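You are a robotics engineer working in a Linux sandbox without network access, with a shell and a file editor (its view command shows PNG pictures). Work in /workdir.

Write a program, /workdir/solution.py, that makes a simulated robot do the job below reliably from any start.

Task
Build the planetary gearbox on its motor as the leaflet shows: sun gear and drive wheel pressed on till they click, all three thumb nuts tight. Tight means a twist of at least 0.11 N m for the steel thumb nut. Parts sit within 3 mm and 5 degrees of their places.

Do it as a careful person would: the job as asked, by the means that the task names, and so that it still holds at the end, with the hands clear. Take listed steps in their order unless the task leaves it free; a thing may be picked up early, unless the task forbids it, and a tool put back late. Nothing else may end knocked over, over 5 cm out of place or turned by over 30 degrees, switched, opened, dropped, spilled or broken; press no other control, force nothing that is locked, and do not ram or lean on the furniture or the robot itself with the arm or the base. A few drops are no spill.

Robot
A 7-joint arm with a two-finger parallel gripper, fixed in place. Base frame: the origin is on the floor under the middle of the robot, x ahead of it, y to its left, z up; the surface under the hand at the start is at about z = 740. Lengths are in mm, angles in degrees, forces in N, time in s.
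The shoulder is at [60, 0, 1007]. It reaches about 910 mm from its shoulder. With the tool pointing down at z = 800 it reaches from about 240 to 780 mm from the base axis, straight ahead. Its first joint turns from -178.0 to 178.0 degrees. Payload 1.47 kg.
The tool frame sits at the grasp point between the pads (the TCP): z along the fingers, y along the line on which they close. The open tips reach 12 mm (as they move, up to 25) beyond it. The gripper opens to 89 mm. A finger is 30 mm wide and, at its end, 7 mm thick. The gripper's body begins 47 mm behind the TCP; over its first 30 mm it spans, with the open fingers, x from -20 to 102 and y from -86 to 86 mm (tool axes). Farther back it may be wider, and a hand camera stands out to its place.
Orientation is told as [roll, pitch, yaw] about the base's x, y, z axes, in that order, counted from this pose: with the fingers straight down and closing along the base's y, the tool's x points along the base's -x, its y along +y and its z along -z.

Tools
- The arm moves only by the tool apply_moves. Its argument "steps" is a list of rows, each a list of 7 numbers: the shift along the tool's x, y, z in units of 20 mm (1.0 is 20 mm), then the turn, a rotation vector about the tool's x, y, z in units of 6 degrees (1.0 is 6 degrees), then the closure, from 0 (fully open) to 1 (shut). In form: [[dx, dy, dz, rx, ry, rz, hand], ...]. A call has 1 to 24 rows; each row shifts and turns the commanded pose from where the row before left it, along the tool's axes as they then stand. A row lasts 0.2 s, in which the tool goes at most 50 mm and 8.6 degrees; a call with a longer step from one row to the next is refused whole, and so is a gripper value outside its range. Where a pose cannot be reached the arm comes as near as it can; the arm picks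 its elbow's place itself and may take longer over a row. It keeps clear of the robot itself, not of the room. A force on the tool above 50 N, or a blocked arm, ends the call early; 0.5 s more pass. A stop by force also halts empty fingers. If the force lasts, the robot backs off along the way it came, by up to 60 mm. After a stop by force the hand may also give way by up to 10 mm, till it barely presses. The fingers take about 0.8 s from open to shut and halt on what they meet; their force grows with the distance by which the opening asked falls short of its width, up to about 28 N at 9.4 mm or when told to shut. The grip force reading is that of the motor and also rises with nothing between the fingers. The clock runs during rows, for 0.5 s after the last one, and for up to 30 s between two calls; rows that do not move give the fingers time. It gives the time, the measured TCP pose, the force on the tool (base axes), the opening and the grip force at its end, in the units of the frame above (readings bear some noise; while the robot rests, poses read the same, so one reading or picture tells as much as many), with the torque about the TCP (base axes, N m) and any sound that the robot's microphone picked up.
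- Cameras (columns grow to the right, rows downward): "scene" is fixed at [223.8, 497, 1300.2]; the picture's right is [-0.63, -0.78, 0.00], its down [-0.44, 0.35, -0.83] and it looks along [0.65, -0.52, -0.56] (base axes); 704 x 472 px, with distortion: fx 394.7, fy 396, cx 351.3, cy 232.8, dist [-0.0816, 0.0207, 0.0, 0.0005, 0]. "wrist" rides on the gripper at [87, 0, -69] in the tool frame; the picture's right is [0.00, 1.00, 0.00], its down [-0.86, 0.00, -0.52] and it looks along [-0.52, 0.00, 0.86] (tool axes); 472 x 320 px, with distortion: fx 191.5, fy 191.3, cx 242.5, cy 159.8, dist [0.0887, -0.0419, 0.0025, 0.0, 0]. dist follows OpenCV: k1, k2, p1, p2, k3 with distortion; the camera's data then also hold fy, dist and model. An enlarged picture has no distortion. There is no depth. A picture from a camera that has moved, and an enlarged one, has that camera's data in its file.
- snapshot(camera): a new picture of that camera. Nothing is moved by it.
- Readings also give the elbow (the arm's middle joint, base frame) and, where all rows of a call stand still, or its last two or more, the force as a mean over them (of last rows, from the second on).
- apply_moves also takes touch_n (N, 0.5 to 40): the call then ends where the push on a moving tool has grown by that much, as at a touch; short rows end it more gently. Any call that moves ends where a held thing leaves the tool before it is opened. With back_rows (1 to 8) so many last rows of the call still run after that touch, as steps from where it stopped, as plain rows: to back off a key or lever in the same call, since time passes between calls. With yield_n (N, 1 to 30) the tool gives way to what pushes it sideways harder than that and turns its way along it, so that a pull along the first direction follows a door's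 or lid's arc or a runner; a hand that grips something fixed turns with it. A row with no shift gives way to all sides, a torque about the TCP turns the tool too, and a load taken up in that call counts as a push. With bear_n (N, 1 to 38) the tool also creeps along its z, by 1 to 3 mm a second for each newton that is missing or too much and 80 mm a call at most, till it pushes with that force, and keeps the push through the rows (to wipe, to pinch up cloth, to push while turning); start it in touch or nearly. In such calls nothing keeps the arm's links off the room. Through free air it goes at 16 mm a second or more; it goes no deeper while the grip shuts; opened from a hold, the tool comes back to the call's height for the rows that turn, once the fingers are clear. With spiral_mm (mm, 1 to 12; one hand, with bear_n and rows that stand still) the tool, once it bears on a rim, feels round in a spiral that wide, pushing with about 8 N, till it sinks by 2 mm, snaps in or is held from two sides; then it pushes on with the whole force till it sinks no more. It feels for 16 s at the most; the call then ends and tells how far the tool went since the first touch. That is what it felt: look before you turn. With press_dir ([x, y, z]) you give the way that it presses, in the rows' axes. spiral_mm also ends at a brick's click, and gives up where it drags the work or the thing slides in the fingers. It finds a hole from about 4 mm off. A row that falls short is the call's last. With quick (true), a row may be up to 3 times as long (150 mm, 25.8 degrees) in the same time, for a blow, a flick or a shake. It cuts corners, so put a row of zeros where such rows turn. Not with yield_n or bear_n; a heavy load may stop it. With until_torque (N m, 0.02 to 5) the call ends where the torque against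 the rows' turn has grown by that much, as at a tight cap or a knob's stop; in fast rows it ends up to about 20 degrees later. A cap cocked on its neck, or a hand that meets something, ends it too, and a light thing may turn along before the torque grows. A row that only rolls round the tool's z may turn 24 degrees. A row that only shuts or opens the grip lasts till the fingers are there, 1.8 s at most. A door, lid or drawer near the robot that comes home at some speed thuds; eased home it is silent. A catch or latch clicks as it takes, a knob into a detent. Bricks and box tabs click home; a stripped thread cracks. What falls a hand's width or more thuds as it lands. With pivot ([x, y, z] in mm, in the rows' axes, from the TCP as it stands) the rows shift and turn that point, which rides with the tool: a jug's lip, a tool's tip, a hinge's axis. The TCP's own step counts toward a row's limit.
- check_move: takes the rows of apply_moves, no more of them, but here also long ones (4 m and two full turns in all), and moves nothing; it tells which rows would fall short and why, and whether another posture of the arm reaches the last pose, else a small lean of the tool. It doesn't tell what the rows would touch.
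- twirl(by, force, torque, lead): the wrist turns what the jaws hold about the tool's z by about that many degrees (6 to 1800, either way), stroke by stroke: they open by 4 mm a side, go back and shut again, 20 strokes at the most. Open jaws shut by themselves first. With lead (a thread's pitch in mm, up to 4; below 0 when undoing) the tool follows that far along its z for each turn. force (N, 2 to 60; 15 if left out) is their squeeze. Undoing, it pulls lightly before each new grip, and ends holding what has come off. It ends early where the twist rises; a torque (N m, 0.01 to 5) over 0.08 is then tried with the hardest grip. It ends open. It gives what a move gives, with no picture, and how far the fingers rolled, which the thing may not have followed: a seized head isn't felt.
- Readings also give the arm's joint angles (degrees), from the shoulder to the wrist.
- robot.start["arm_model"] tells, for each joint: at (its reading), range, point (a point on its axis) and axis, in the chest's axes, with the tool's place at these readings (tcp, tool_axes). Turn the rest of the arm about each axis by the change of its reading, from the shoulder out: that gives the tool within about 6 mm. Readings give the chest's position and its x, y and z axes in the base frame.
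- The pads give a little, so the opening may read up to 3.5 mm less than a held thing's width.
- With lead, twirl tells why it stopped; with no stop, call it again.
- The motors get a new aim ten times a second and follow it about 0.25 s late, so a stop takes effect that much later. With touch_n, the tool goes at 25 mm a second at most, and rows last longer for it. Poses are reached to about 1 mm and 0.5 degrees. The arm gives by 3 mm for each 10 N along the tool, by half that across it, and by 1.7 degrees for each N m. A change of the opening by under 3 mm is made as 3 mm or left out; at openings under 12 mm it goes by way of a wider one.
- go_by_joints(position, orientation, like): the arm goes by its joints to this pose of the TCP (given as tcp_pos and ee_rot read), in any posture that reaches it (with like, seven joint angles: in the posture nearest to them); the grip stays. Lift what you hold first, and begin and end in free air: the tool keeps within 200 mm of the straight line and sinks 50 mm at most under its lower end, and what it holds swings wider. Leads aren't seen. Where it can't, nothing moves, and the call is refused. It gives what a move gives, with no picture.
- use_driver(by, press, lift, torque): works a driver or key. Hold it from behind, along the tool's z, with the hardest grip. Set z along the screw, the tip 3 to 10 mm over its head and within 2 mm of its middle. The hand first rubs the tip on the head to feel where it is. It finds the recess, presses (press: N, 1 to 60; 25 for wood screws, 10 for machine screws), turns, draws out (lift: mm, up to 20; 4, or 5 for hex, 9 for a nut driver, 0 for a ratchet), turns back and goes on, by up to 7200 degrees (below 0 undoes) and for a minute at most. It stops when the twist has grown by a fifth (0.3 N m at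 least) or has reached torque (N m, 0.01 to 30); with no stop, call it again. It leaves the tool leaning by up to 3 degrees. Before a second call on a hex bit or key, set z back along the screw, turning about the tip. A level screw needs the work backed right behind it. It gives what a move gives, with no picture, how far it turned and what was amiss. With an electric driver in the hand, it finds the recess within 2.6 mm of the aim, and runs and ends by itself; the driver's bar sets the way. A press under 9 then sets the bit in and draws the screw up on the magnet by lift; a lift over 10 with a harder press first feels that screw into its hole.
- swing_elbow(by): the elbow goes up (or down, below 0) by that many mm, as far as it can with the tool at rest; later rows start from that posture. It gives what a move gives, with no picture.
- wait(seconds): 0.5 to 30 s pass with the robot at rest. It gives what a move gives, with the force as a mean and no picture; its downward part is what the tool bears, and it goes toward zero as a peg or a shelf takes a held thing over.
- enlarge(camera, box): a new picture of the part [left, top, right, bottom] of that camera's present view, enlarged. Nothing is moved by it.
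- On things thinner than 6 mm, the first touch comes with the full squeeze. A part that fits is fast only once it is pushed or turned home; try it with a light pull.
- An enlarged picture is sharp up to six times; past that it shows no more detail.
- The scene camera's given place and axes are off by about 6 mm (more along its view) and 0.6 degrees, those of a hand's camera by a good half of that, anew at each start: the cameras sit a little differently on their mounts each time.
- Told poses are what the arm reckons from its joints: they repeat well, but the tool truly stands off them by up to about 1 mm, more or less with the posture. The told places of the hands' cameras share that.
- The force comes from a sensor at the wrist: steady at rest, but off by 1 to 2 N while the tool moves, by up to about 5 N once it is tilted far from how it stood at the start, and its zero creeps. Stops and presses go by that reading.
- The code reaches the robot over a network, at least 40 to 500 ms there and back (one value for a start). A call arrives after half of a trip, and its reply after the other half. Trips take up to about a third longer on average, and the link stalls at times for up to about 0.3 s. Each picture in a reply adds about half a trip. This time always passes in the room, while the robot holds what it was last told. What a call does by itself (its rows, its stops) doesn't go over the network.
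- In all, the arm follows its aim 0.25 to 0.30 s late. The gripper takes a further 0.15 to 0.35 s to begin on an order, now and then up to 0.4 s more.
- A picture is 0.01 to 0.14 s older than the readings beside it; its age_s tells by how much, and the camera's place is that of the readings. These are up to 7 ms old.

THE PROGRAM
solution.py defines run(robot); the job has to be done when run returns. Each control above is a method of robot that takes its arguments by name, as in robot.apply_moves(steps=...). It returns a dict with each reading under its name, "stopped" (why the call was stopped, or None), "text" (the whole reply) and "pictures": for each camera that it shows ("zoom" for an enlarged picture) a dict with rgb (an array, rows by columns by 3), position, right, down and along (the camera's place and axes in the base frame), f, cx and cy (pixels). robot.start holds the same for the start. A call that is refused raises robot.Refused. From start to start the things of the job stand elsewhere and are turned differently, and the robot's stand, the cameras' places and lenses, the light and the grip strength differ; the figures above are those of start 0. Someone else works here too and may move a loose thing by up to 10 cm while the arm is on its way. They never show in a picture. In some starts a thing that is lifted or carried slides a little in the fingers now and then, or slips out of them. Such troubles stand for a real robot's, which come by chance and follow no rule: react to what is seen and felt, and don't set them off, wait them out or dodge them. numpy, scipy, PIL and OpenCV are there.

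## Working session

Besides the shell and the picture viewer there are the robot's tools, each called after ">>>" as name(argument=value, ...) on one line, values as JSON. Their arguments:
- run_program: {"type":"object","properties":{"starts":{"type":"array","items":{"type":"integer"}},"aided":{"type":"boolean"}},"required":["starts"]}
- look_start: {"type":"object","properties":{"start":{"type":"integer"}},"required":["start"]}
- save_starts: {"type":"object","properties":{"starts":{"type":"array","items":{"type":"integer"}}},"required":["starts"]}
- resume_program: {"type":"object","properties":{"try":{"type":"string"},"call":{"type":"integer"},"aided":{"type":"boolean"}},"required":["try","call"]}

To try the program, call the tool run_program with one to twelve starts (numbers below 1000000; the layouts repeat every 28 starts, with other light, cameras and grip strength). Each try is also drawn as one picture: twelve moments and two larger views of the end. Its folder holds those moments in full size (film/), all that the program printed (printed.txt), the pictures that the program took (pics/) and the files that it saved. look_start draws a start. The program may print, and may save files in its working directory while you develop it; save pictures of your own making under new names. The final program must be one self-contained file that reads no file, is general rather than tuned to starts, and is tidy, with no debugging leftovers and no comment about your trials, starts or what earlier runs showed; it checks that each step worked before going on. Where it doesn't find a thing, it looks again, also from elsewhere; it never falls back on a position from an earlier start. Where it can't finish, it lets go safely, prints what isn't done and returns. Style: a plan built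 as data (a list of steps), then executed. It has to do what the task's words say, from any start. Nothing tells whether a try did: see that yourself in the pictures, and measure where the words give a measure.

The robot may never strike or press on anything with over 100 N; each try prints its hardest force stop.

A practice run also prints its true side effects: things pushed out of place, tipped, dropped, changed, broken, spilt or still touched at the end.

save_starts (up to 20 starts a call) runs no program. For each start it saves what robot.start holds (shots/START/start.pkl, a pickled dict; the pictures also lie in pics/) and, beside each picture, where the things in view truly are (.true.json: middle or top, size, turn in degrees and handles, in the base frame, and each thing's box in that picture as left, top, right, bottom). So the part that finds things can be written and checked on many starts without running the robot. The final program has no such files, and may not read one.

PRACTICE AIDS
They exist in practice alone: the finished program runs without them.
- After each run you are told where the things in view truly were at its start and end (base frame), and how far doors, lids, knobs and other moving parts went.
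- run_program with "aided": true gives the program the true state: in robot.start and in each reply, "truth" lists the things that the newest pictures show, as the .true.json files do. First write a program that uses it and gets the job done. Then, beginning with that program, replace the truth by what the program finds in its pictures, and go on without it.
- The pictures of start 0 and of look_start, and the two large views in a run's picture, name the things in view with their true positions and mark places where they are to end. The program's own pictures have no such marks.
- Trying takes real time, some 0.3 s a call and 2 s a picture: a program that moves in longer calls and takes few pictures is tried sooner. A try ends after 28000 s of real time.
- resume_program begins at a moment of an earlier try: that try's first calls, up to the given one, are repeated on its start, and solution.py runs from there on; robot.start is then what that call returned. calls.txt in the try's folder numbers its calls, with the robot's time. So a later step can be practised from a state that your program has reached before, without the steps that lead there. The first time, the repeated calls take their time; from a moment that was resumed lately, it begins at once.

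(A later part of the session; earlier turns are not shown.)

```bash
cd /workdir; ls; wc -l src/*.py; cat build.sh dev_run.py resume.py ed.py
```

```text
__pycache__
build.sh
dev.py
dev_run.py
ed.py
gb.py
hook.py
m1.py
m2.py
m3.py
meas.py
mont.py
pics
resume.py
runs
shots
solution.py
src
start0
t1.py
t2.py
t3.py
t4.py
t5.py
t6.py
t7.py
t8.py
t9.py
tmp
   96 src/a_head.py
  171 src/b_shapes.py
  307 src/c_vision.py
  141 src/d_arm.py
  185 src/e_bench.py
   39 src/f_plan.py
  365 src/g_build.py
 1304 total
#!/bin/bash
cd /workdir; cat src/[a-z]_*.py > gb.py
import sys; sys.path.insert(0,'/workdir')
import gb,hook,traceback
from gb import *
from hook import say,f1
def run(robot):
    robot=hook.spy(robot);hook.watch()
    B=Builder(robot);arm=B.arm;b=B.bench;cam=B.camera
    try:
        B.prepare(PLAN)
        for t in b.things: say('THING',t.shape.name,f1(t.pose[:3,3]),'%.2f'%t.quality)
        for k,st in enumerate(PLAN):
            hook.checkpoint(B,k);say('STEP',k,st.shape.name)
            B.perform(st)
        hook.checkpoint(B,13);B.retire()
        print('done')
    except Exception as e:
        print('TROUBLE',repr(e)[:100]);say(traceback.format_exc());hook.evidence(robot)
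import sys
run,k=sys.argv[1],int(sys.argv[2]);last=int(sys.argv[3]) if len(sys.argv)>3 else 13
n=[int(l.split()[-1]) for l in open(f'/workdir/runs/{run}/log.txt') if l.startswith(f'=== CHECKPOINT {k} ')][0]
s=open('/workdir/dev_run.py').read()
s=s.replace("B=Builder(robot)",f"B=hook.restore(robot,'/workdir/runs/{run}/ck_{k}.pkl',{n})").replace("B.prepare(PLAN)","pass").replace("enumerate(PLAN)",f"list(enumerate(PLAN))[{k}:{last}]")
open('/workdir/solution.py','w').write(s);print(run,n)
def sub(path,old,new,count=1):
    path='/workdir/'+path
    s=open(path).read()
    assert old in s,(path,old)
    open(path,'w').write(s.replace(old,new,count))
def between(path,a,b,new):
    path='/workdir/'+path
    s=open(path).read();i=s.index(a);j=s.index(b,i) if b else len(s)
    open(path,'w').write(s[:i]+new+s[j:])
```

```bash
cd /workdir; cat src/a_head.py src/b_shapes.py
```

```text
"""Builds the planetary gearbox on its motor, in the order of the leaflet.

Lengths are in mm, angles in degrees, forces in N.  A pose is a 4 x 4 matrix.  Parts are found by fitting
their outlines to enlarged pictures of the wrist camera.
"""
from dataclasses import dataclass, field, replace
from functools import cache, cached_property
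from itertools import takewhile

import cv2
import numpy as np
from scipy.optimize import least_squares
from scipy.spatial.transform import Rotation


class Trouble(Exception):
    """A step did not work."""


class Dropped(Exception):
    """The held part has left the fingers."""


# ---------------------------------------------------------------------------------------------- geometry

def pose(position=(0, 0, 0), turn=(0, 0, 0)):
    """The pose at a position, turned by a rotation vector."""
    matrix = np.eye(4)
    matrix[:3, :3] = Rotation.from_rotvec(turn, degrees=True).as_matrix()
    matrix[:3, 3] = position
    return matrix


def upright(position=(0, 0, 0), yaw=0.0):
    return pose(position, (0, 0, yaw))


def shifted(frame, shift):
    """The pose moved along the base's axes."""
    return pose(shift) @ frame


def raised(frame, by):
    return shifted(frame, (0, 0, by))


def inverse(frame):
    return np.linalg.inv(frame)


def transform(frame, points):
    return np.asarray(points, float) @ frame[:3, :3].T + frame[:3, 3]


def turn_of(frame):
    return Rotation.from_matrix(frame[:3, :3]).as_rotvec(degrees=True)


def yaw_of(frame):
    return bearing(frame[:2, 0])


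def lean_of(frame):
    """The angle between a pose's z and the vertical."""
    return np.degrees(np.arccos(np.clip(frame[2, 2], -1, 1)))


def bearing(vector):
    return np.degrees(np.arctan2(vector[1], vector[0]))


def polar(radius, angle, z=0.0):
    return np.array([radius * np.cos(np.radians(angle)), radius * np.sin(np.radians(angle)), z])


def wrap(angle, period=360.0):
    return (angle + period / 2) % period - period / 2


def turned_near(frame, yaw, period):
    """Of the poses that look the same, the one whose yaw is nearest to `yaw`."""
    return frame @ upright(yaw=period * round(wrap(yaw - yaw_of(frame)) / period)) if period else frame


def apart(a, b):
    """The level distance between two poses."""
    return np.linalg.norm(a[:2, 3] - b[:2, 3])


def tool_pose(position, heading, tilt=0.0):
    """Fingers down, the camera's side toward `heading`, the finger tips swung that way by `tilt`."""
    return upright(position, heading) @ pose(turn=(0, -tilt, 0)) @ pose(turn=(180, 0, 0))


def tilt_of(tool):
    return np.degrees(np.arcsin(np.clip(tool[2, 0], -1, 1)))


# ------------------------------------------------------------------------------------- shapes of the parts

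STUD_CIRCLE = 35.5
PIN_CIRCLE = 15.0
THIRDS = (0.0, 120.0, 240.0)


@dataclass
class Shape:
    """A part in its own frame: the origin is under its middle, z runs up its axis."""
    name: str
    radius: float
    height: float
    period: float           # the turn that maps it onto itself; 0 for a round part
    rims: list              # (radius, z) of the circles round its axis that show from above
    solids: list            # (x, y, inner radius, outer radius, bottom, top) of the tubes that hide things
    paint: tuple            # (name of the colour, radius, z) of a circle on which that colour shows
    outlines: list = field(default_factory=list)    # further edges: rows of a point and its direction
    posts: list = field(default_factory=list)       # (x, y, radius, bottom, top) of smooth cylinders

    def edges(self, eye):
        """Points and directions of all edges, with the flanks of its cylinders as seen from `eye`."""
        rows = list(self.outlines) + [arc(radius, z) for radius, z in self.rims]
        for x, y, radius, bottom, top in self.posts:
            toward = eye[:2] - (x, y)
            distance = np.linalg.norm(toward)
            if distance > 0.25 * abs(eye[2] - top) + radius:
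                for side in (-1, 1):
                    foot = polar(radius, bearing(toward) + side * np.degrees(np.arccos(radius / distance))) + (x, y, 0)
                    rows.append(stroke(foot + (0, 0, bottom), foot + (0, 0, top)))
        return np.vstack(rows)

    def hides(self, points, eye):
        """Which of the points this part hides from `eye`."""
        hidden = np.zeros(len(points), bool)
        rays = eye - points
        rise = np.where(np.abs(rays[:, 2]) < 1e-6, 1e-6, rays[:, 2])
        square = np.maximum((rays[:, :2] ** 2).sum(1), 1e-9)
        for x, y, inner, outer, bottom, top in self.solids:
            ends = np.sort(np.clip((np.array([[bottom + 0.2], [top - 0.2]]) - points[:, 2]) / rise, 0, 1), axis=0)
            offset = points[:, :2] - (x, y)
            nearest = np.clip(-(offset * rays[:, :2]).sum(1) / square, *ends)
            reach = np.linalg.norm(offset + np.vstack([ends, nearest])[..., None] * rays[:, :2], axis=2)
            hidden |= (ends[1] > ends[0]) & (reach[2] < outer - 0.15) & (reach[:2].max(0) > inner + 0.15)
        return hidden


def arc(radius, z, centre=(0, 0), first=0.0, last=360.0):
    count = int(np.ceil((last - first) / 360 * np.clip(6 * radius, 20, 110)))
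    angle = np.radians(first + (np.arange(count) + 0.5) * (last - first) / count)
    cos, sin = np.cos(angle), np.sin(angle)
    return np.stack([centre[0] + radius * cos, centre[1] + radius * sin, z + 0 * cos, -sin, cos, 0 * cos], 1)


def stroke(start, end, spacing=1.5):
    start, end = np.array(start, float), np.array(end, float)
    length = np.linalg.norm(end - start)
    count = int(np.ceil(length / spacing))
    share = (np.arange(count)[:, None] + 0.5) / count
    return np.hstack([start + share * (end - start), np.tile((end - start) / length, (count, 1))])


def repeated(edges, period=120.0, first=0.0):
    """The edges, again and again round the axis."""
    edges = np.vstack(edges)
    turns = [upright(yaw=yaw)[:3, :3].T for yaw in np.arange(first, first + 360, period)]
    return np.vstack([np.hstack([edges[:, :3] @ turn, edges[:, 3:] @ turn]) for turn in turns])


def three(circle, *sizes):
    return [(*polar(circle, angle)[:2], *sizes) for angle in THIRDS]


def lug_outline(z):
    """The three lugs that the motor's plate, the ring gear and the cover share."""
    return repeated([arc(6.85, z, (STUD_CIRCLE, 0), -90, 90),
                     stroke((27.5, 6.85, z), (STUD_CIRCLE, 6.85, z)), stroke((27.5, -6.85, z), (STUD_CIRCLE, -6.85, z))])


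def lugged_solids(inner, bottom, top):
    return ([(0, 0, inner, 27.35, bottom, top)] + three(STUD_CIRCLE, 3.6, 6.85, bottom, top)
            + three(28.5, -1, 4.5, bottom, top))


def tooth_outline(z):
    return repeated([stroke((r0, side * w0, z), (r1, side * w1, z), 0.5) for side in (-1, 1)
                     for r0, w0, r1, w1 in ((6.4, 0.8, 7.4, 0.74), (7.4, 0.74, 8.4, 0.36))], 30)


MOTOR = Shape(
    "motor", 62, 43, 120, [(27.35, 0)],
    lugged_solids(-1, -3, 0) + three(STUD_CIRCLE, -1, 3, 0, 42.5) + [(0, 0, -1, 2.5, 0, 14.4), (0, 0, -1, 4.5, 0, 4)]
    + [(0, 0, -1, 32, -43, -3), (0, 0, -1, 46, -48, -42)]
    + [(x * offset, y * offset, -1, 46 - offset, -48, -41) for x in (-1, 1) for y in (-1, 1) for offset in (25, 39)],
    ("steel", 18, 0), [lug_outline(0), repeated([arc(2.35, 43.2, (STUD_CIRCLE, 0))]), arc(1.8, 15)],
    three(STUD_CIRCLE, 3, 2, 42) + [(0, 0, 2.5, 5, 14)])
CARRIER = Shape(
    "planet carrier", 19.8, 27.5, 120, [(19.8, 4.45), (5.15, 4.5)],
    [(0, 0, 5.15, 19.8, 0, 4.45)] + three(PIN_CIRCLE, -1, 2.45, 0, 26.7), ("teal", 10, 4.5),
    [repeated([arc(1.72, 27.45, (PIN_CIRCLE, 0))])], three(PIN_CIRCLE, 2.45, 12, 26))
SUN = Shape(
    "sun gear", 8.7, 10, 30, [(2.7, 10)], [(0, 0, 2.6, 8.7, 0, 10)], ("brass", 4.5, 10),
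    [tooth_outline(10), repeated([arc(5.95, 10, first=11, last=19)], 30)])
PLANET = Shape(
    "planet gear", 8.7, 18.3, 30, [(2.62, 18.3), (5.48, 18.15)], [(0, 0, 2.6, 5.7, 0, 17.9), (0, 0, 2.6, 8.7, 0, 10)],
    ("white", 4.2, 18), [tooth_outline(10)], [(0, 0, 5.8, 11, 17)])
RING = Shape(
    "ring gear", 42.5, 28.8, 120, [(24.05, 28.8), (27.38, 28.8)], lugged_solids(24, 0, 28.8), ("orange", 25.7, 28.8),
    [lug_outline(28.8), repeated([arc(3.2, 28.8, (STUD_CIRCLE, 0))])])
OUTPUT = Shape(
    "output carrier", 19.8, 35.8, 120, [(19.85, 6.35), (3.2, 35.8)], [(0, 0, -1, 19.8, 0, 6.35), (0, 0, -1, 3.95, 0, 35.1)],
    ("teal", 10, 6.4), [repeated([arc(2.74, 6.35, (PIN_CIRCLE, 0))])], [(0, 0, 3.95, 14, 34.5)])
COVER = Shape(
    "gearbox cover", 42.5, 13.8, 120, [(27.35, 5.1), (14.75, 13.7), (11.22, 13.8), (5.33, 9.4)],
    lugged_solids(5, 0, 5.1) + [(0, 0, 11.2, 14.75, 0, 13.7), (0, 0, 5.3, 14.75, 0, 9.4)],
    ("dark", 21, 5), [lug_outline(5.1), repeated([arc(3.24, 5.1, (STUD_CIRCLE, 0))])])
BEARING = Shape(
    "output bearing", 11, 7, 0, [(10.55, 6.9), (9.4, 6.9), (5.97, 6.9), (4.5, 6.9)], [(0, 0, 4.2, 11, 0, 6.5)], ("red", 7.8, 7))
NUT = Shape(
    "steel thumb nut", 8.6, 16.3, 0, [(8.25, 16.3), (3.74, 16.3)], [(0, 0, 3.2, 8.25, 6, 16.3), (0, 0, 3.2, 6, 0, 6)],
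    ("steel", 6, 16), posts=[(0, 0, 8.4, 7, 16)])
WHEEL = Shape(
    "drive wheel", 10, 17, 0, [(9.95, 16.65)], [(0, 0, -1, 9.95, 0, 16.65)], ("black", 6, 17), [arc(9.92, 0.8)])
KINDS = (MOTOR, RING, COVER, CARRIER, OUTPUT, BEARING, WHEEL, SUN, PLANET, NUT)


# ------------------------------------------------------------------------------------- shape of the gripper

FULL_OPENING = 89.0
CORNER_RADIUS = 4.0


def tip_length(opening):
    """How far the finger tips reach beyond the TCP: they swing on links 55 mm long."""
    return np.sqrt(55.0 ** 2 - (opening / 2 - 8.9) ** 2) - 30.0


class Hand:
    """The gripper at an opening, as boxes in the tool's frame."""

    def __init__(self, opening):
        self.opening = opening
        pad, tip = opening / 2, tip_length(opening)
        finger = np.array([[(-15, pad, tip - 50), (15, pad + 7, tip)],
                           [(-8.5, pad, tip - 60), (8.5, pad + 13, tip - 8)],
                           [(-15, pad, -75), (15, 51 + 0.4 * opening, tip - 62)]])
        body, camera, plug = [(-25, -52, -140), (25, 52, -45)], [(66, -18, -110), (104, 18, -47)], [(-62, -25, -140), (-25, 25, -95)]
        self.boxes = np.vstack([finger, np.sort(finger * (1, -1, 1), axis=1), [body, camera, plug]])

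    def hides(self, points, eye):
        """Which of the points the fingers hide from `eye`."""
        rays = np.where(np.abs(eye - points) < 1e-6, 1e-6, eye - points)
        boxes = self.boxes[:6] + np.array([[-0.5], [0.5]])
        crossings = np.sort((boxes[:, :, None] - points) / rays, axis=1)
        return (np.maximum(crossings[:, 0].max(2), 0) < crossings[:, 1].min(2)).any(0)

    @cached_property
    def skin(self):
        """Points on the undersides and the ends of the boxes, closest together near the finger tips."""
        points = []
        for low, high in self.boxes:
            spacing = 2.5 if high[2] > 0 else 7.0
            x, y, z = (np.linspace(a, b, int((b - a) / spacing) + 2) for a, b in zip(low, high))
            for face in ((x, y, z[-1:]), (x[[0, -1]], y, z[::-2])):
                points.append(np.stack(np.meshgrid(*face), -1).reshape(-1, 3))
        points = np.vstack(points)
        corner = np.clip(np.abs(points[:, 0]) - 15 + CORNER_RADIUS, 0, CORNER_RADIUS)
        lowest = tip_length(self.opening) - CORNER_RADIUS + np.sqrt(CORNER_RADIUS ** 2 - corner ** 2)
        return np.column_stack([points[:, :2], np.minimum(points[:, 2], lowest)])
```

```bash
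cd /workdir; cat src/c_vision.py
```

```text
# ------------------------------------------------------------------------------------------------ vision
EDGE_CONTRAST = 0.7

# The least and the most that a colour differs from the table's: brightness, red over green, green over blue.
PAINTS = {
    "orange": ((-1.2, 0.25, 0.0), (0.4, 1.0, 0.9)),
    "dark": ((-1.3, -0.3, -0.5), (-0.1, 0.05, -0.06)),
    "teal": ((-1.2, -1.1, -0.55), (0.3, -0.28, -0.08)),
    "red": ((-1.7, 0.3, -0.4), (0.0, 1.3, 0.2)),
    "black": ((-3.0, -0.3, -0.5), (-0.75, 0.15, 0.15)),
    "brass": ((-1.3, -0.1, 0.3), (0.9, 0.4, 1.6)),
    "white": ((-0.1, -0.25, -0.5), (1.2, 0.02, -0.06)),
    "steel": ((-1.0, -0.25, -0.5), (1.3, 0.04, -0.02)),
}


class View:
    """An enlarged picture with the pose of its camera."""

    def __init__(self, picture, camera):
        self.told, self.camera = camera_pose(picture), camera
        self.focal, self.centre = picture["f"], np.array([picture["cx"], picture["cy"]])
        self.image = np.sqrt(picture["rgb"].astype(np.float32))
        self.smooth = cv2.GaussianBlur(self.image, (0, 0), 0.8)
        self.size = np.array(self.image.shape[1::-1])

    def project(self, points):
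        """The pixels of points given in the camera's frame."""
        return self.focal * points[..., :2] / np.maximum(points[..., 2:], 1.0) + self.centre

    def pixels(self, points):
        return self.project(transform(inverse(self.camera), points))

    def corners(self):
        return np.array([[0, 0], [1, 0], [1, 1], [0, 1]]) * self.size

    def on_plane(self, pixels, z):
        """The points of a level plane that these pixels show; for rays near the horizon, points far out."""
        rays = np.column_stack([(pixels - self.centre) / self.focal, np.ones(len(pixels))]) @ self.camera[:3, :3].T
        return self.camera[:3, 3] + rays * (z - self.camera[2, 3]) / np.minimum(rays[:, 2:], -0.2)

    def shows(self, pixels, margin=2):
        return ((pixels > margin) & (pixels < self.size - 1 - margin)).all(-1)


def camera_pose(picture):
    matrix = np.eye(4)
    matrix[:3] = np.transpose([picture[key] for key in ("right", "down", "along", "position")])
    return matrix


def sample(image, pixels):
    pixels = pixels.astype(np.float32)
    return cv2.remap(image, pixels[..., 0], pixels[..., 1], cv2.INTER_LINEAR, borderMode=cv2.BORDER_REPLICATE)


class TopView:
    """Pictures from one camera place, laid flat on a level plane, where level circles show as circles."""

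    def __init__(self, views, low, high, z, grain):
        self.eye, self.low, self.z, self.grain = views[0].camera[:3, 3], np.array(low, float), z, grain
        self.size = np.ceil((np.array(high) - low) / grain).astype(int)
        self.image = np.zeros((*self.size[::-1], 3), np.float32)
        tensor = np.zeros_like(self.image)
        for view in views:
            corners = (view.on_plane(view.corners(), z)[:, :2] - self.low) / grain
            first, last = np.clip([corners.min(0), corners.max(0)], 0, self.size).astype(int)
            if min(last - first) < 4:
                continue
            plane = np.array([[grain, 0, low[0] + grain * first[0]], [0, grain, low[1] + grain * first[1]], [0, 0, z],
                              [0, 0, 1]])
            lens = np.array([[view.focal, 0, view.centre[0]], [0, view.focal, view.centre[1]], [0, 0, 1]])
            excess = grain * view.focal / (self.eye[2] - z)
            source = cv2.GaussianBlur(view.smooth, (0, 0), 0.4 * excess) if excess > 1.5 else view.smooth
            flat = cv2.warpPerspective(source, lens @ inverse(view.camera)[:3] @ plane, tuple(last - first),
                                       flags=cv2.INTER_LINEAR | cv2.WARP_INVERSE_MAP, borderValue=(-1e3,) * 3)
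            inside = cv2.erode(flat[..., 0], np.ones((5, 5)))[..., None] >= 0
            dx, dy = (cv2.Sobel(flat, -1, *order, scale=1 / 8) for order in ((1, 0), (0, 1)))
            xx, yy, xy = (np.einsum("ijk,ijk->ij", *pair) for pair in ((dx, dx), (dy, dy), (dx, dy)))
            window = np.s_[first[1]:last[1], first[0]:last[0]]
            np.copyto(tensor[window], np.dstack([xx - yy, 2 * xy, xx + yy]), where=inside)
            np.copyto(self.image[window], flat, where=inside)
        strengths = tensor[::3, ::3, 2]
        floor = 0.03 + (8 * np.percentile(strengths[strengths > 0], 30) if strengths.any() else 0)
        self.lines = [cv2.GaussianBlur(tensor[..., k] / (tensor[..., 2] + floor), (0, 0), 0.7) for k in (0, 1)]

    def scale(self, z):
        return (self.eye[2] - self.z) / (self.eye[2] - z)

    def cells(self, points):
        """Where points show in this view."""
        return (self.eye[:2] + (points[..., :2] - self.eye[:2]) * self.scale(points[..., 2:]) - self.low) / self.grain

    def circle_fit(self, radius, z):
        """For each cell, how well a circle at height z over it runs along edges."""
        scale = self.scale(z)
        radius = radius * scale / self.grain
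        x, y = np.meshgrid(*[np.arange(-int(radius) - 2, int(radius) + 3)] * 2)
        weight = np.maximum(0, 1 - np.abs(np.hypot(x, y) - radius))
        fit = sum(cv2.filter2D(lines, -1, weight * part(2 * np.arctan2(y, x)) / weight.sum())
                  for lines, part in zip(self.lines, (np.cos, np.sin)))
        mapping = np.column_stack([scale * np.eye(2), self.cells(np.array([*self.low, z]))])
        return cv2.warpAffine(fit, mapping, tuple(self.size), flags=cv2.INTER_LINEAR | cv2.WARP_INVERSE_MAP)

    def candidates(self, shape, z, count):
        """The places where the circles of a shape standing at height z fit best, as (score, position)."""
        fit = np.mean([self.circle_fit(radius, z + rise) for radius, rise in shape.rims], 0)
        rows, columns = np.nonzero((fit >= cv2.dilate(fit, np.ones((7, 7)))) & (fit > 0.12))
        best = np.argsort(-fit[rows, columns])[:count]
        return [(fit[rows[k], columns[k]], np.array([*(self.low + self.grain * np.array([columns[k], rows[k]])), z]))
                for k in best]

    def best_yaw(self, shape, position):
        """The yaw at which the outlines of a shape at this position run along edges best, and how well."""
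        if not shape.period:
            return 0.0, 0.0
        edges = np.vstack(shape.outlines)
        yaws = np.arange(0, shape.period, 1.0)
        turn = np.exp(1j * np.radians(yaws))[:, None]
        flat, along = (edges[:, 0] + 1j * edges[:, 1]) * turn, (edges[:, 3] + 1j * edges[:, 4]) * turn
        cells = self.cells(np.dstack([flat.real, flat.imag, edges[:, 2] + 0 * flat.real]) + position)
        fit = -(sample(self.lines[0], cells) * (along ** 2).real + sample(self.lines[1], cells) * (along ** 2).imag).mean(1)
        return yaws[fit.argmax()], fit.max()

    def colour(self, position, radius, z):
        """The median colour on a circle, as logarithms of red, green and blue."""
        colours = sample(self.image, self.cells(arc(radius, z)[None, :, :3] + position))[0]
        colours = colours[colours[:, 0] > 0]
        return 2 * np.log(np.median(colours, 0) + 1) if len(colours) else np.zeros(3)

    def tint(self, shape, position):
        """The colour of a shape's top against the table round it: brightness, red over green, green over blue."""
        table = self.colour(np.array([*position[:2], self.z]), shape.radius + 14, 0)
        red, green, blue = self.colour(position, *shape.paint[1:]) - table
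        return np.array([green, red - green, green - blue])


@dataclass
class Sight:
    """A shape in a picture.  `place` gives its pose in the camera's frame from the numbers that are sought."""
    view: View
    shape: Shape
    place: callable
    blockers: list = field(default_factory=list)    # (shape, pose in the base frame) of what may hide it

    def match(self, numbers, width):
        """The visible edge points, each with the picture's edge within `width` of it and that edge's strength."""
        view, frame = self.view, self.place(numbers)
        eye = inverse(frame)[:3, 3]
        edges = self.shape.edges(eye)
        points = transform(frame, edges[:, :3])
        visible = view.shows(view.project(points), 4) & ~self.shape.hides(edges[:, :3], eye)
        for blocker, where in self.blockers:
            into = inverse(where) @ view.camera
            visible &= ~blocker.hides(transform(into, points), into[:3, 3])
        edges, points = edges[visible], points[visible]
        if len(edges) == 0:
            return np.zeros((0, 3)), np.zeros((0, 2)), np.zeros((0, 2)), np.zeros(0), np.zeros(0)
        pixels = view.project(points)
        along = view.project(points + 0.01 * edges[:, 3:] @ frame[:3, :3].T) - pixels
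        along /= np.linalg.norm(along, axis=1, keepdims=True) + 1e-12
        across = along[:, ::-1] * (1, -1)
        sharpness = view.focal / points[:, 2]
        reach = max(1.5, width * np.median(sharpness))
        offsets = np.arange(-np.ceil(reach) - 1.5, np.ceil(reach) + 1.6, 0.5)
        probes = pixels[:, None] + across[:, None] * offsets[:, None]
        profile = sum(sample(view.smooth, probes + k * along[:, None]) for k in (-1.2, 0, 1.2)) / 3
        slope = np.linalg.norm(profile[:, 4:] - profile[:, :-4], axis=2)
        before, here, after = slope[:, :-2], slope[:, 1:-1], slope[:, 2:]
        merit = np.where((here >= before) & (here > after), np.sqrt(here), 0) * np.exp(-(offsets[3:-3] / reach) ** 2)
        pick = np.arange(len(edges)), merit.argmax(1)
        bend = np.minimum(before[pick] - 2 * here[pick] + after[pick], -1e-6)
        offset = offsets[3:-3][pick[1]] + np.clip(0.25 * (before[pick] - after[pick]) / bend, -0.5, 0.5)
        strength = np.clip(here[pick] / EDGE_CONTRAST - 0.4, 0, 1) * (merit[pick] > 0)
        return edges[:, :3], pixels + across * offset[:, None], across, strength, sharpness

    def misfit(self, numbers, match):
        """By how many mm each edge point misses its edge in the picture."""
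        points, found, across, _, sharpness = match
        return ((self.view.project(transform(self.place(numbers), points)) - found) * across).sum(1) / sharpness

    def quality(self, numbers):
        """The share of the visible outline that lies on edges of the picture."""
        match = self.match(numbers, 0.4)
        close = np.abs(self.misfit(numbers, match)) < 0.15 + 0.5 / match[4]
        return (close * np.sqrt(match[3])).sum() / max(len(close), 30)


def refine(sights, numbers, spreads, widths=(1.2, 0.7, 0.4, 0.3, 0.3)):
    """The numbers for which the shapes' edges lie on those of the pictures; `spreads` hold them near their start."""
    start = numbers = np.array(numbers, float)
    stiffness = np.diag(1 / np.array(spreads, float) ** 2)
    for width in widths:
        matches = [sight.match(numbers, width) for sight in sights]
        strength = np.concatenate([match[3] for match in matches])

        def misfits(values):
            return np.concatenate([sight.misfit(values, match) for sight, match in zip(sights, matches)])

        error = misfits(numbers)
        slopes = np.transpose([misfits(numbers + 0.01 * unit) - error for unit in np.eye(len(numbers))]) / 0.01
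        change = np.zeros(len(numbers))
        for _ in range(6):
            weight = strength / (1 + ((error + slopes @ change) / (0.4 * width)) ** 2) / 0.3 ** 2
            change = -np.linalg.solve(slopes.T * weight @ slopes + stiffness,
                                      slopes.T * weight @ error + stiffness @ (numbers - start))
        numbers = numbers + change
    return numbers


@dataclass(eq=False)
class Found:
    shape: Shape
    pose: np.ndarray
    quality: float = 1.0
    view: View = None


def fit(view, shape, guess, blockers=(), shift=(3, 3, 0.01), turn=(0.01, 0.01, 5), axes=0.0, **options):
    """The pose of a shape near the guess.

    `shift` and `turn` tell how far off the guess may be, in its own axes turned by the yaw `axes`.
    """
    before, after, into = guess @ upright(yaw=axes), upright(yaw=-axes), inverse(view.camera)
    sight = Sight(view, shape, lambda numbers: into @ before @ pose(numbers[:3], numbers[3:]) @ after, list(blockers))
    numbers = refine([sight], np.zeros(6), [*shift, *turn[:2], turn[2] if shape.period else 0.01], **options)
    return Found(shape, view.camera @ sight.place(numbers), sight.quality(numbers), view)


def search(view, shape, position, reach, blockers=(), slack=0.01, on_table=False):
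    """The upright shape that fits best within `reach` of a position, or None; its height may be off by `slack`."""
    position = np.array(position, float)
    eye = view.camera[:3, 3]
    lift = shape.height * np.linalg.norm(position[:2] - eye[:2]) / (eye[2] - position[2] - shape.height)
    half = reach + 1.4 * shape.radius + 16 + lift
    grain = max(0.2, 0.15 * slack, half / 260, 0.9 * np.linalg.norm(eye - position) / view.focal)
    top = TopView([view], position[:2] - half, position[:2] + half, position[2], grain)
    options = []
    for _, place in top.candidates(shape, position[2], 12):
        if np.linalg.norm(place - position) <= reach and len(options) < 3 and (
                not on_table or painted(shape, top.tint(shape, place))):
            options.append(fit(view, shape, upright(place, top.best_yaw(shape, place)[0]), blockers, (3, 3, slack)))
    return max(options, key=lambda found: found.quality, default=None)


def painted(shape, tint):
    low, high = PAINTS[shape.paint[0]]
    return bool(np.all((tint > low) & (tint < high)))


class Camera:
    """The wrist camera.

    The pose that it is told to have is `told_mount` on the tool, moved by `offset` along the base's axes.
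    `correction` leads from there to its true pose.
    """

    def __init__(self, robot, arm):
        self.robot, self.arm = robot, arm
        self.lens = robot.start["pictures"]["wrist"]
        self.told_mount = inverse(arm.pose) @ camera_pose(self.lens)
        self.offset, self.correction = np.zeros(3), np.eye(4)

    @property
    def mount(self):
        return self.told_mount @ self.correction

    def tool_at(self, told):
        """The tool's pose at a picture, which tells it more finely than the readings do."""
        return shifted(told, -self.offset) @ inverse(self.told_mount)

    def match_readings(self, tools, tolds):
        """Brings the told poses into line with the tool's readings, from pairs of them at several headings."""
        terms = np.vstack([np.hstack([tool[:3, :3], np.eye(3)[:, :2]]) for tool in tools])
        gaps = np.concatenate([told[:3, 3] - tool[:3, 3] for tool, told in zip(tools, tolds)])
        solution = np.linalg.lstsq(terms, gaps, rcond=None)[0]
        turn = np.mean([turn_of(inverse(tool) @ told) for tool, told in zip(tools, tolds)], 0)
        self.told_mount, self.offset = pose(solution[:3], turn), np.append(solution[3:], 0)

    def fingers(self, view):
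        """The gripper, as something that hides things in a picture just taken."""
        return Hand(self.arm.opening), self.tool_at(view.told)

    def enlarge(self, box):
        picture = self.robot.enlarge(camera="wrist", box=[int(round(side)) for side in box])["pictures"]["zoom"]
        return View(picture, self.tool_at(camera_pose(picture)) @ self.mount)

    def aim_at(self, centre, radius):
        """An enlarged picture of a ball round a point."""
        lens = self.lens
        corners = np.array([polar(radius, angle) for angle in range(0, 360, 30)])
        points = transform(inverse(self.arm.pose @ self.mount), centre) + corners
        flat = points[:, :2] / np.maximum(points[:, 2:], 1.0)
        square = np.minimum((flat ** 2).sum(1, keepdims=True), 2.0)
        pixels = lens["f"] * flat * (1 + lens["dist"][0] * square + lens["dist"][1] * square ** 2) + (lens["cx"], lens["cy"])
        size = np.array(lens["rgb"].shape[1::-1])
        half = np.minimum(np.maximum(np.ptp(pixels, axis=0) / 2, size / 12), size / 2)
        middle = np.clip((pixels.min(0) + pixels.max(0)) / 2, half, size - half)
        return self.enlarge([*(middle - half), *(middle + half)])

    def tiles(self):
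        """Enlarged pictures of all that shows above the open fingers."""
        height, width = self.lens["rgb"].shape[:2]
        return [self.enlarge([left * width, top * height, (left + 0.315) * width, (top + 0.325) * height])
                for top in (0, 0.31) for left in (0.055, 0.35, 0.645)]
```

```bash
cd /workdir; cat src/d_arm.py src/e_bench.py src/f_plan.py
```

```text
# --------------------------------------------------------------------------------------------------- arm

WRIST_LIMIT = 158.0
ZERO_TURN = pose(turn=(0, 180, 0))


class Arm:
    """Moves the tool and keeps the latest readings."""

    def __init__(self, robot):
        self.robot = robot
        self.reading = robot.start
        self.aim = self.pose
        self.closure = 0.0
        self.held_width = 0.0       # of the part in the fingers
        self.clicked = False
        self.shoulder = np.array([60.0, 0.0, 1007.0])

    @property
    def pose(self):
        turn = Rotation.from_euler("xyz", self.reading["ee_rot"], degrees=True).as_rotvec(degrees=True)
        return pose(self.reading["tcp_pos"], turn) @ ZERO_TURN

    @property
    def force(self):
        return np.array(self.reading.get("mean force", self.reading["ft_force"]))

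    @property
    def opening(self):
        return self.reading["gripper_width"]

    def azimuth(self, position):
        return bearing(position[:2] - self.shoulder[:2])

    def wrist_turn(self, tool):
        """The heading counted from straight outward, which is about what the last joint has to turn."""
        return wrap(yaw_of(tool) - self.azimuth(tool[:3, 3]))

    def spare_reach(self, tool):
        """How far the arm is from being stretched out or folded up at this pose."""
        x, y, z = transform(inverse(tool), self.shoulder)
        span = np.hypot(np.hypot(x, y) - 76.0, z + 247.0)
        return min(648.8 - span, span - 170.0)

    def take(self, reading, aim=None):
        """Notes a reply.  Without `aim`, the commanded pose is taken to be the measured one."""
        self.reading = reading
        self.aim = self.pose if aim is None else aim
        heard = str(reading.get("heard"))
        self.clicked |= "snap" in heard or "click" in heard
        if self.opening < 0.6 * self.held_width or self.held_width and "left the tool" in str(reading["stopped"]):
            self.held_width = 0.0
            raise Dropped
        return reading["stopped"]

    def follow(self, path, rest=0, **options):
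        """Runs through the poses, one row each; tells why it was stopped, if it was."""
        path = list(path) + [path[-1] if path else self.aim] * rest
        for first in range(0, len(path), 24):
            rows, last = [], self.aim
            for target in path[first:first + 24]:
                step = inverse(last) @ target
                rows.append([*map(float, step[:3, 3] / 20), *map(float, turn_of(step) / 6), self.closure])
                last = target
            reading = self.robot.apply_moves(steps=rows, **options)
            if self.take(reading, None if reading["stopped"] else last):
                return reading["stopped"]
        return None

    def line(self, target, step=30.0, turn=7.0, start=None):
        """The poses of a straight way to the target."""
        start = self.aim if start is None else start
        shift, rotation = target[:3, 3] - start[:3, 3], turn_of(target @ inverse(start))
        count = int(max(1, np.ceil(np.linalg.norm(shift) / step), np.ceil(np.linalg.norm(rotation) / turn)))
        spin = pose(turn=turn_of(start))
        return [pose(start[:3, 3] + shift * k / count, rotation * k / count) @ spin for k in range(1, count + 1)]

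    def roll(self, by, step, start=None):
        """The poses of a turn about the tool's z."""
        start = self.aim if start is None else start
        count = int(max(1, np.ceil(abs(by) / step)))
        return [start @ upright(yaw=by * k / count) for k in range(1, count + 1)]

    def placed(self, position, like):
        """The pose at a position that has the wrist turn and the tilt of another."""
        return tool_pose(position, self.azimuth(position) + self.wrist_turn(like), tilt_of(like))

    def swing(self, target, start=None, step=42.0):
        """The poses of a way round the shoulder on which the wrist stays within its range."""
        def coordinates(tool):
            position = tool[:3, 3]
            return np.array([np.linalg.norm(position[:2] - self.shoulder[:2]), self.azimuth(position), position[2],
                             self.wrist_turn(tool), tilt_of(tool)])

        first, last = coordinates(self.aim if start is None else start), coordinates(target)
        radius, azimuth, height, wrist, tilt = change = last - first
        length = np.linalg.norm([radius, np.radians(azimuth) * max(first[0], last[0]), height])
        count = int(max(1, np.ceil(length / step), np.ceil(np.hypot(azimuth + wrist, tilt) / 8)))
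        path = []
        for k in range(1, count):
            radius, azimuth, height, wrist, tilt = first + change * k / count
            path.append(tool_pose(polar(radius, azimuth, height) + self.shoulder * (1, 1, 0), azimuth + wrist, tilt))
        return path + [target]

    def travel(self, target, height):
        """Goes up to a height, across and down to the target, and comes to rest."""
        start, end = (raised(tool, max(0.0, height - tool[2, 3])) for tool in (self.aim, target))
        if apart(start, end) < 3 and np.linalg.norm(turn_of(inverse(start) @ end)) < 6:
            path = self.line(target)
        else:
            path = self.line(start) + [start] + self.swing(end, start) + [end] + self.line(target, start=end)
        self.go(path)

    def go(self, path):
        """Runs through poses in free air and comes to rest."""
        if self.follow(path, rest=1):
            raise Trouble("the arm was stopped on its way: " + self.reading["stopped"])

    @property
    def wound_up(self):
        """Whether the elbow has drifted far to one side."""
        return abs(self.reading["joint angles"][2]) > 25

    def unwind(self, target):
        """Goes by the joints to the target, with the elbow upright."""
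        like = [self.azimuth(target[:3, 3]), 10, 0, 100, 0, 70, -self.wrist_turn(target)]
        angles = Rotation.from_matrix((target @ ZERO_TURN)[:3, :3]).as_euler("xyz", degrees=True)
        reading = self.robot.go_by_joints(position=target[:3, 3].tolist(), orientation=angles.tolist(),
                                          like=[float(angle) for angle in like])
        self.take(reading, None if reading["stopped"] else target)

    def set_opening(self, opening):
        """Sets the opening that the next rows ask for."""
        self.closure = float(np.clip(1 - opening / FULL_OPENING, 0, 1))
        self.held_width *= opening == 0

    def grip(self, opening, rest=0):
        self.set_opening(opening)
        return self.follow([], rest=1 + rest)


# ------------------------------------------------------------------------------------- what is on the table

TABLE_GUESS = 740.0
PLATE_HEIGHT = 47.8
SHAFT_HEIGHT = 15.0
TRAVEL_HEIGHT = 185.0
GOOD_FIT = 0.5
LEAFLET_LEAN = 25.0


class Bench:
    """Finds the motor and the loose parts, and knows where there is room."""

    def __init__(self, arm, camera):
        self.arm, self.camera = arm, camera
        self.table = TABLE_GUESS
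        self.things = []        # the motor and the loose parts
        self.built = []         # the parts that are on the motor
        self.places = []        # all places where a thing has lain

    @property
    def motor(self):
        return self.of_kind(MOTOR)[0]

    def of_kind(self, shape):
        return sorted((thing for thing in self.things if thing.shape is shape), key=lambda thing: -thing.quality)

    @property
    def stack_top(self):
        return max(thing.pose[2, 3] + thing.shape.height for thing in [self.motor] + self.built)

    def travel(self, target):
        """Takes the empty hand to the target, and rights the elbow on the way if it needs that."""
        arm = self.arm
        if arm.wound_up:
            station = self.stations(arm.azimuth(arm.aim[:3, 3]))[0]
            arm.go(arm.line(raised(arm.aim, max(0, station[2, 3] - arm.aim[2, 3]))))
            arm.unwind(station)
        arm.travel(target, self.table + TRAVEL_HEIGHT)

    def stations(self, azimuth):
        """Two poses for the tool that together show the table in one direction, near and far."""
        foot = self.arm.shoulder * (1, 1, 0)
        return [tool_pose(foot + polar(radius, azimuth, self.table + 260), azimuth, tilt)
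                for radius, tilt in ((480, 0), (550, 31))]

    def survey(self, wanted, azimuth):
        """Looks over the table, from one direction outward, till all shapes in the list are found."""
        def missing():
            return any(len(self.of_kind(shape)) < sum(other is shape for other in wanted) for shape in KINDS)

        ahead = [azimuth + 38 * k for k in sorted(range(-2, 3), key=lambda k: abs(azimuth + 38 * k) + 100 * abs(k))]
        self.arm.grip(FULL_OPENING)
        while ahead and missing():
            stations = self.stations(ahead.pop(0))
            for station in stations[::-1] if tilt_of(self.arm.aim) > 15 else stations:
                if missing():
                    self.travel(station)
                    self.look_round([shape for shape in KINDS if any(other is shape for other in wanted)])
            if self.of_kind(MOTOR):
                ahead.sort(key=lambda direction: abs(direction - self.arm.azimuth(self.motor.pose[:3, 3])))

    def look_round(self, kinds):
        """Notes the things of these kinds that show from where the arm stands."""
        views = self.camera.tiles()
        corners = np.vstack([view.on_plane(view.corners(), self.table) for view in views])[:, :2]
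        eye = views[0].camera[:2, 3]
        top = TopView(views, np.maximum(corners.min(0), eye - 450), np.minimum(corners.max(0), eye + 450), self.table, 0.75)
        leads = []
        for shape in kinds:
            for score, place in top.candidates(shape, self.table + PLATE_HEIGHT * (shape is MOTOR), 25):
                if shape.period == 120 and shape.radius > 30:
                    score = min(score, 1.5 * top.best_yaw(shape, place)[1])
                if score > 0.35 and painted(shape, top.tint(shape, place)):
                    leads.append((shape, place, score))
        pictures = []
        for shape, place, _ in sorted(leads, key=lambda lead: (-lead[0].radius // 15, -lead[2])):
            if any(self.overlap(thing, shape, place) and (thing.shape is shape or thing.shape.radius > 2 * shape.radius)
                   for thing in self.things):
                continue
            near = [view for where, view in pictures if np.linalg.norm(where - place) < 5]
            if not near:
                near = [self.camera.aim_at(place + (0, 0, shape.height / 2), shape.radius + 22)]
                pictures.append((place, near[0]))
            found = search(near[0], shape, place, 5, slack=4, on_table=True)
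            if found and found.quality > GOOD_FIT:
                self.note(found)

    @staticmethod
    def overlap(thing, shape, place):
        return np.linalg.norm(thing.pose[:2, 3] - place[:2]) < 0.65 * (thing.shape.radius + shape.radius)

    def note(self, found):
        """Keeps a find, unless something else fits better at its place."""
        rivals = [thing for thing in self.things if self.overlap(thing, found.shape, found.pose[:3, 3])]
        if all(thing.quality < found.quality for thing in rivals):
            self.things = [thing for thing in self.things if thing not in rivals] + [found]
            self.places.append(found.pose[:2, 3])

    def calibrate(self):
        """Finds how the camera truly sits on the hand, from views of the motor from several sides."""
        arm, camera, motor = self.arm, self.camera, self.motor
        centre = motor.pose[:3, 3]
        outward = arm.azimuth(centre)
        motor.pose = turned_near(motor.pose, outward, 120)
        finds, tools, tolds = [], [], []
        for turn, back in ((0, 80), (-120, 0), (120, 0), (0, 0)):
            station = tool_pose(centre + polar(-back, outward, 80), outward + turn)
            arm.travel(station, station[2, 3] if finds else self.table + TRAVEL_HEIGHT)
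            view = camera.aim_at(centre + (0, 0, 18), 58)
            tools.append(arm.pose)
            tolds.append(view.told)
            found = search(view, MOTOR, centre, 20, slack=4)
            if found:
                found = fit(view, MOTOR, turned_near(found.pose, outward, 120), shift=(3, 3, 5), turn=(1, 1, 3))
            if found and found.quality > GOOD_FIT:
                finds.append(found)
        if len(finds) < 3:
            raise Trouble("the motor did not show well enough to calibrate the camera")

        def placer(view):
            return lambda n: inverse(view.told @ pose(n[:3], n[3:6])) @ motor.pose @ upright(n[6:9], n[9])

        marks = np.array([polar(STUD_CIRCLE, angle, z) for angle in THIRDS for z in (0, 43)])
        spreads = np.array([4, 4, 4, 0.5, 0.5, 0.5, 20, 20, 20, 10])

        def misfits(numbers):
            return np.concatenate([(seen.view.project(transform(placer(seen.view)(numbers), marks))
                                    - seen.view.pixels(transform(seen.pose, marks))).ravel() for seen in finds]
                                  + [numbers / spreads])

        numbers = least_squares(misfits, np.zeros(10)).x
        numbers = refine([Sight(seen.view, MOTOR, placer(seen.view)) for seen in finds], numbers, spreads, (0.7, 0.4, 0.3, 0.3))
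        camera.correction = pose(numbers[:3], numbers[3:6])
        camera.match_readings(tools, tolds)
        motor.pose = shifted(motor.pose @ upright(numbers[6:9], numbers[9]), -camera.offset)
        self.feel_height()

    def feel_height(self):
        """Touches the motor's shaft, since views from all round leave the camera's height open."""
        arm, camera, motor = self.arm, self.camera, self.motor
        heading = arm.azimuth(motor.pose[:3, 3])
        touching = tool_pose(motor.pose[:3, 3] + polar(3.5, heading + 90, SHAFT_HEIGHT + tip_length(0)), heading)
        arm.grip(0)
        if arm.follow(arm.line(raised(touching, 18)), touch_n=4) or not arm.follow(
                arm.line(raised(touching, -16), step=1.5), touch_n=3):
            raise Trouble("the motor's shaft is not where it shows")
        error = arm.pose[2, 3] - touching[2, 3]
        arm.follow(arm.line(raised(arm.aim, 60)))
        camera.correction = inverse(camera.told_mount) @ pose((0, 0, -error)) @ camera.mount
        motor.pose = raised(motor.pose, error)
        self.table = motor.pose[2, 3] - PLATE_HEIGHT
        for thing in self.things:
            if thing is not motor:
                seen_at = thing.view.pixels(thing.pose[None, :3, 3])
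                thing.view.camera = camera.tool_at(thing.view.told) @ camera.mount
                thing.pose = upright(thing.view.on_plane(seen_at, self.table)[0], yaw_of(thing.pose))

    def clearance(self, tool, hand, things):
        """How far the hand at this pose stays from these things.  Heights are known better, and count fourfold."""
        skin = transform(tool, hand.skin)
        columns = np.array([[*transform(thing.pose, (x, y, top)), radius] for thing in things if apart(thing.pose, tool) < 190
                            for x, y, _, radius, _, top in thing.shape.solids]).reshape(-1, 4)
        skin = skin[skin[:, 2] < columns[:, 2].max(initial=0) + 10]
        beside = np.hypot(skin[:, :1] - columns[:, 0], skin[:, 1:2] - columns[:, 1]) - columns[:, 3]
        return np.maximum(beside, 4 * (skin[:, 2:] - columns[:, 2])).min(initial=10.0)

    def leaflet_clearance(self, tool, hand, part):
        """The same for a leaflet that leans back from just behind the part, or from well behind the motor."""
        into = inverse(self.motor.pose)
        foot = max(transform(into, part.pose[:3, 3])[0] + part.shape.radius + 30, 150)
        skin = transform(into @ tool, hand.skin)
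        return (foot + (skin[:, 2] + PLATE_HEIGHT) * np.tan(np.radians(LEAFLET_LEAN)) - skin[:, 0]).min()

    def free_spot(self, near):
        """A roomy place within easy reach, among the places where things have lain."""
        places = np.array(self.places)
        spots = np.vstack([(share * places[:, None] + (1 - share) * places).reshape(-1, 2) for share in (0.25, 0.5)])
        room = np.min([np.linalg.norm(spots - thing.pose[:2, 3], axis=1) - thing.shape.radius * (1.7 if thing.shape is MOTOR else 1)
                       for thing in self.things], 0)
        radius = np.linalg.norm(spots - self.arm.shoulder[:2], axis=1)
        merit = np.minimum(room, 75) - np.maximum(0, np.abs(radius - 540) - 110) - 0.02 * np.linalg.norm(spots - near[:2], axis=1)
        return np.array([*spots[merit.argmax()], self.table])


# -------------------------------------------------------------------------------------------------- the plan

@dataclass
class Grip:
    """How a part is held while it is put in."""
    width: float            # of the part between the pads
    tips: float             # the height of the finger tips over its underside
    shift: float = 0.0      # where its axis lies along the tool's x
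    turns: tuple = (0.0,)   # the tool's headings that will do, in the part's frame


@dataclass
class Step:
    shape: Shape
    grip: Grip
    guide: Shape            # what is measured to find the seat
    seat: np.ndarray        # the part's place, round the guide's axis and over the motor's plate
    entry: float            # the height over the seat at which it meets what it goes on
    finish: str = "settle"  # the method of Builder that takes it home
    stop: float = 0.0       # the height over the seat down to which it slides freely
    push: Grip = None       # how the finger tips push on its top


ALL_ROUND = tuple(range(0, 360, 15))
PLAN = [
    Step(CARRIER, Grip(39.6, 0.3, -6, (0, -8, 8)), MOTOR, upright(), 4),
    Step(SUN, Grip(17.4, 2.0, -11.5), MOTOR, upright((0, 0, 4.5)), 10.5, "press", 1.2, Grip(7.5, 10, -10)),
    *[Step(PLANET, Grip(11.5, 11.5, 0, tuple(range(0, 30, 5))), CARRIER, upright(polar(PIN_CIRCLE, angle, 4.5), 15), 23)
      for angle in THIRDS],
    Step(RING, Grip(54.7, 16.0, -9.5), MOTOR, upright(), 43.2),
    Step(OUTPUT, Grip(7.9, 23.0, 0, tuple(range(0, 120, 15))), CARRIER, upright((0, 0, 22.5)), 5),
    Step(COVER, Grip(29.5, 6.5, 0, tuple(range(0, 120, 15))), RING, upright((0, 0, 28.8)), 21),
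    Step(BEARING, Grip(22.0, 2.0, 0, ALL_ROUND), COVER, upright((0, 0, 38.3)), 20, "drop_in", 3.1, Grip(12, 7)),
    *[Step(NUT, Grip(16.7, 9.8, 0, ALL_ROUND), COVER, upright(polar(STUD_CIRCLE, angle, 33.9)), 9.3, "screw", 6.5)
      for angle in THIRDS],
    Step(WHEEL, Grip(19.9, 8.0, 0, ALL_ROUND), COVER, upright((0, 0, 45.1)), 13.2, "press", 1.3, Grip(7.5, 17)),
]
```

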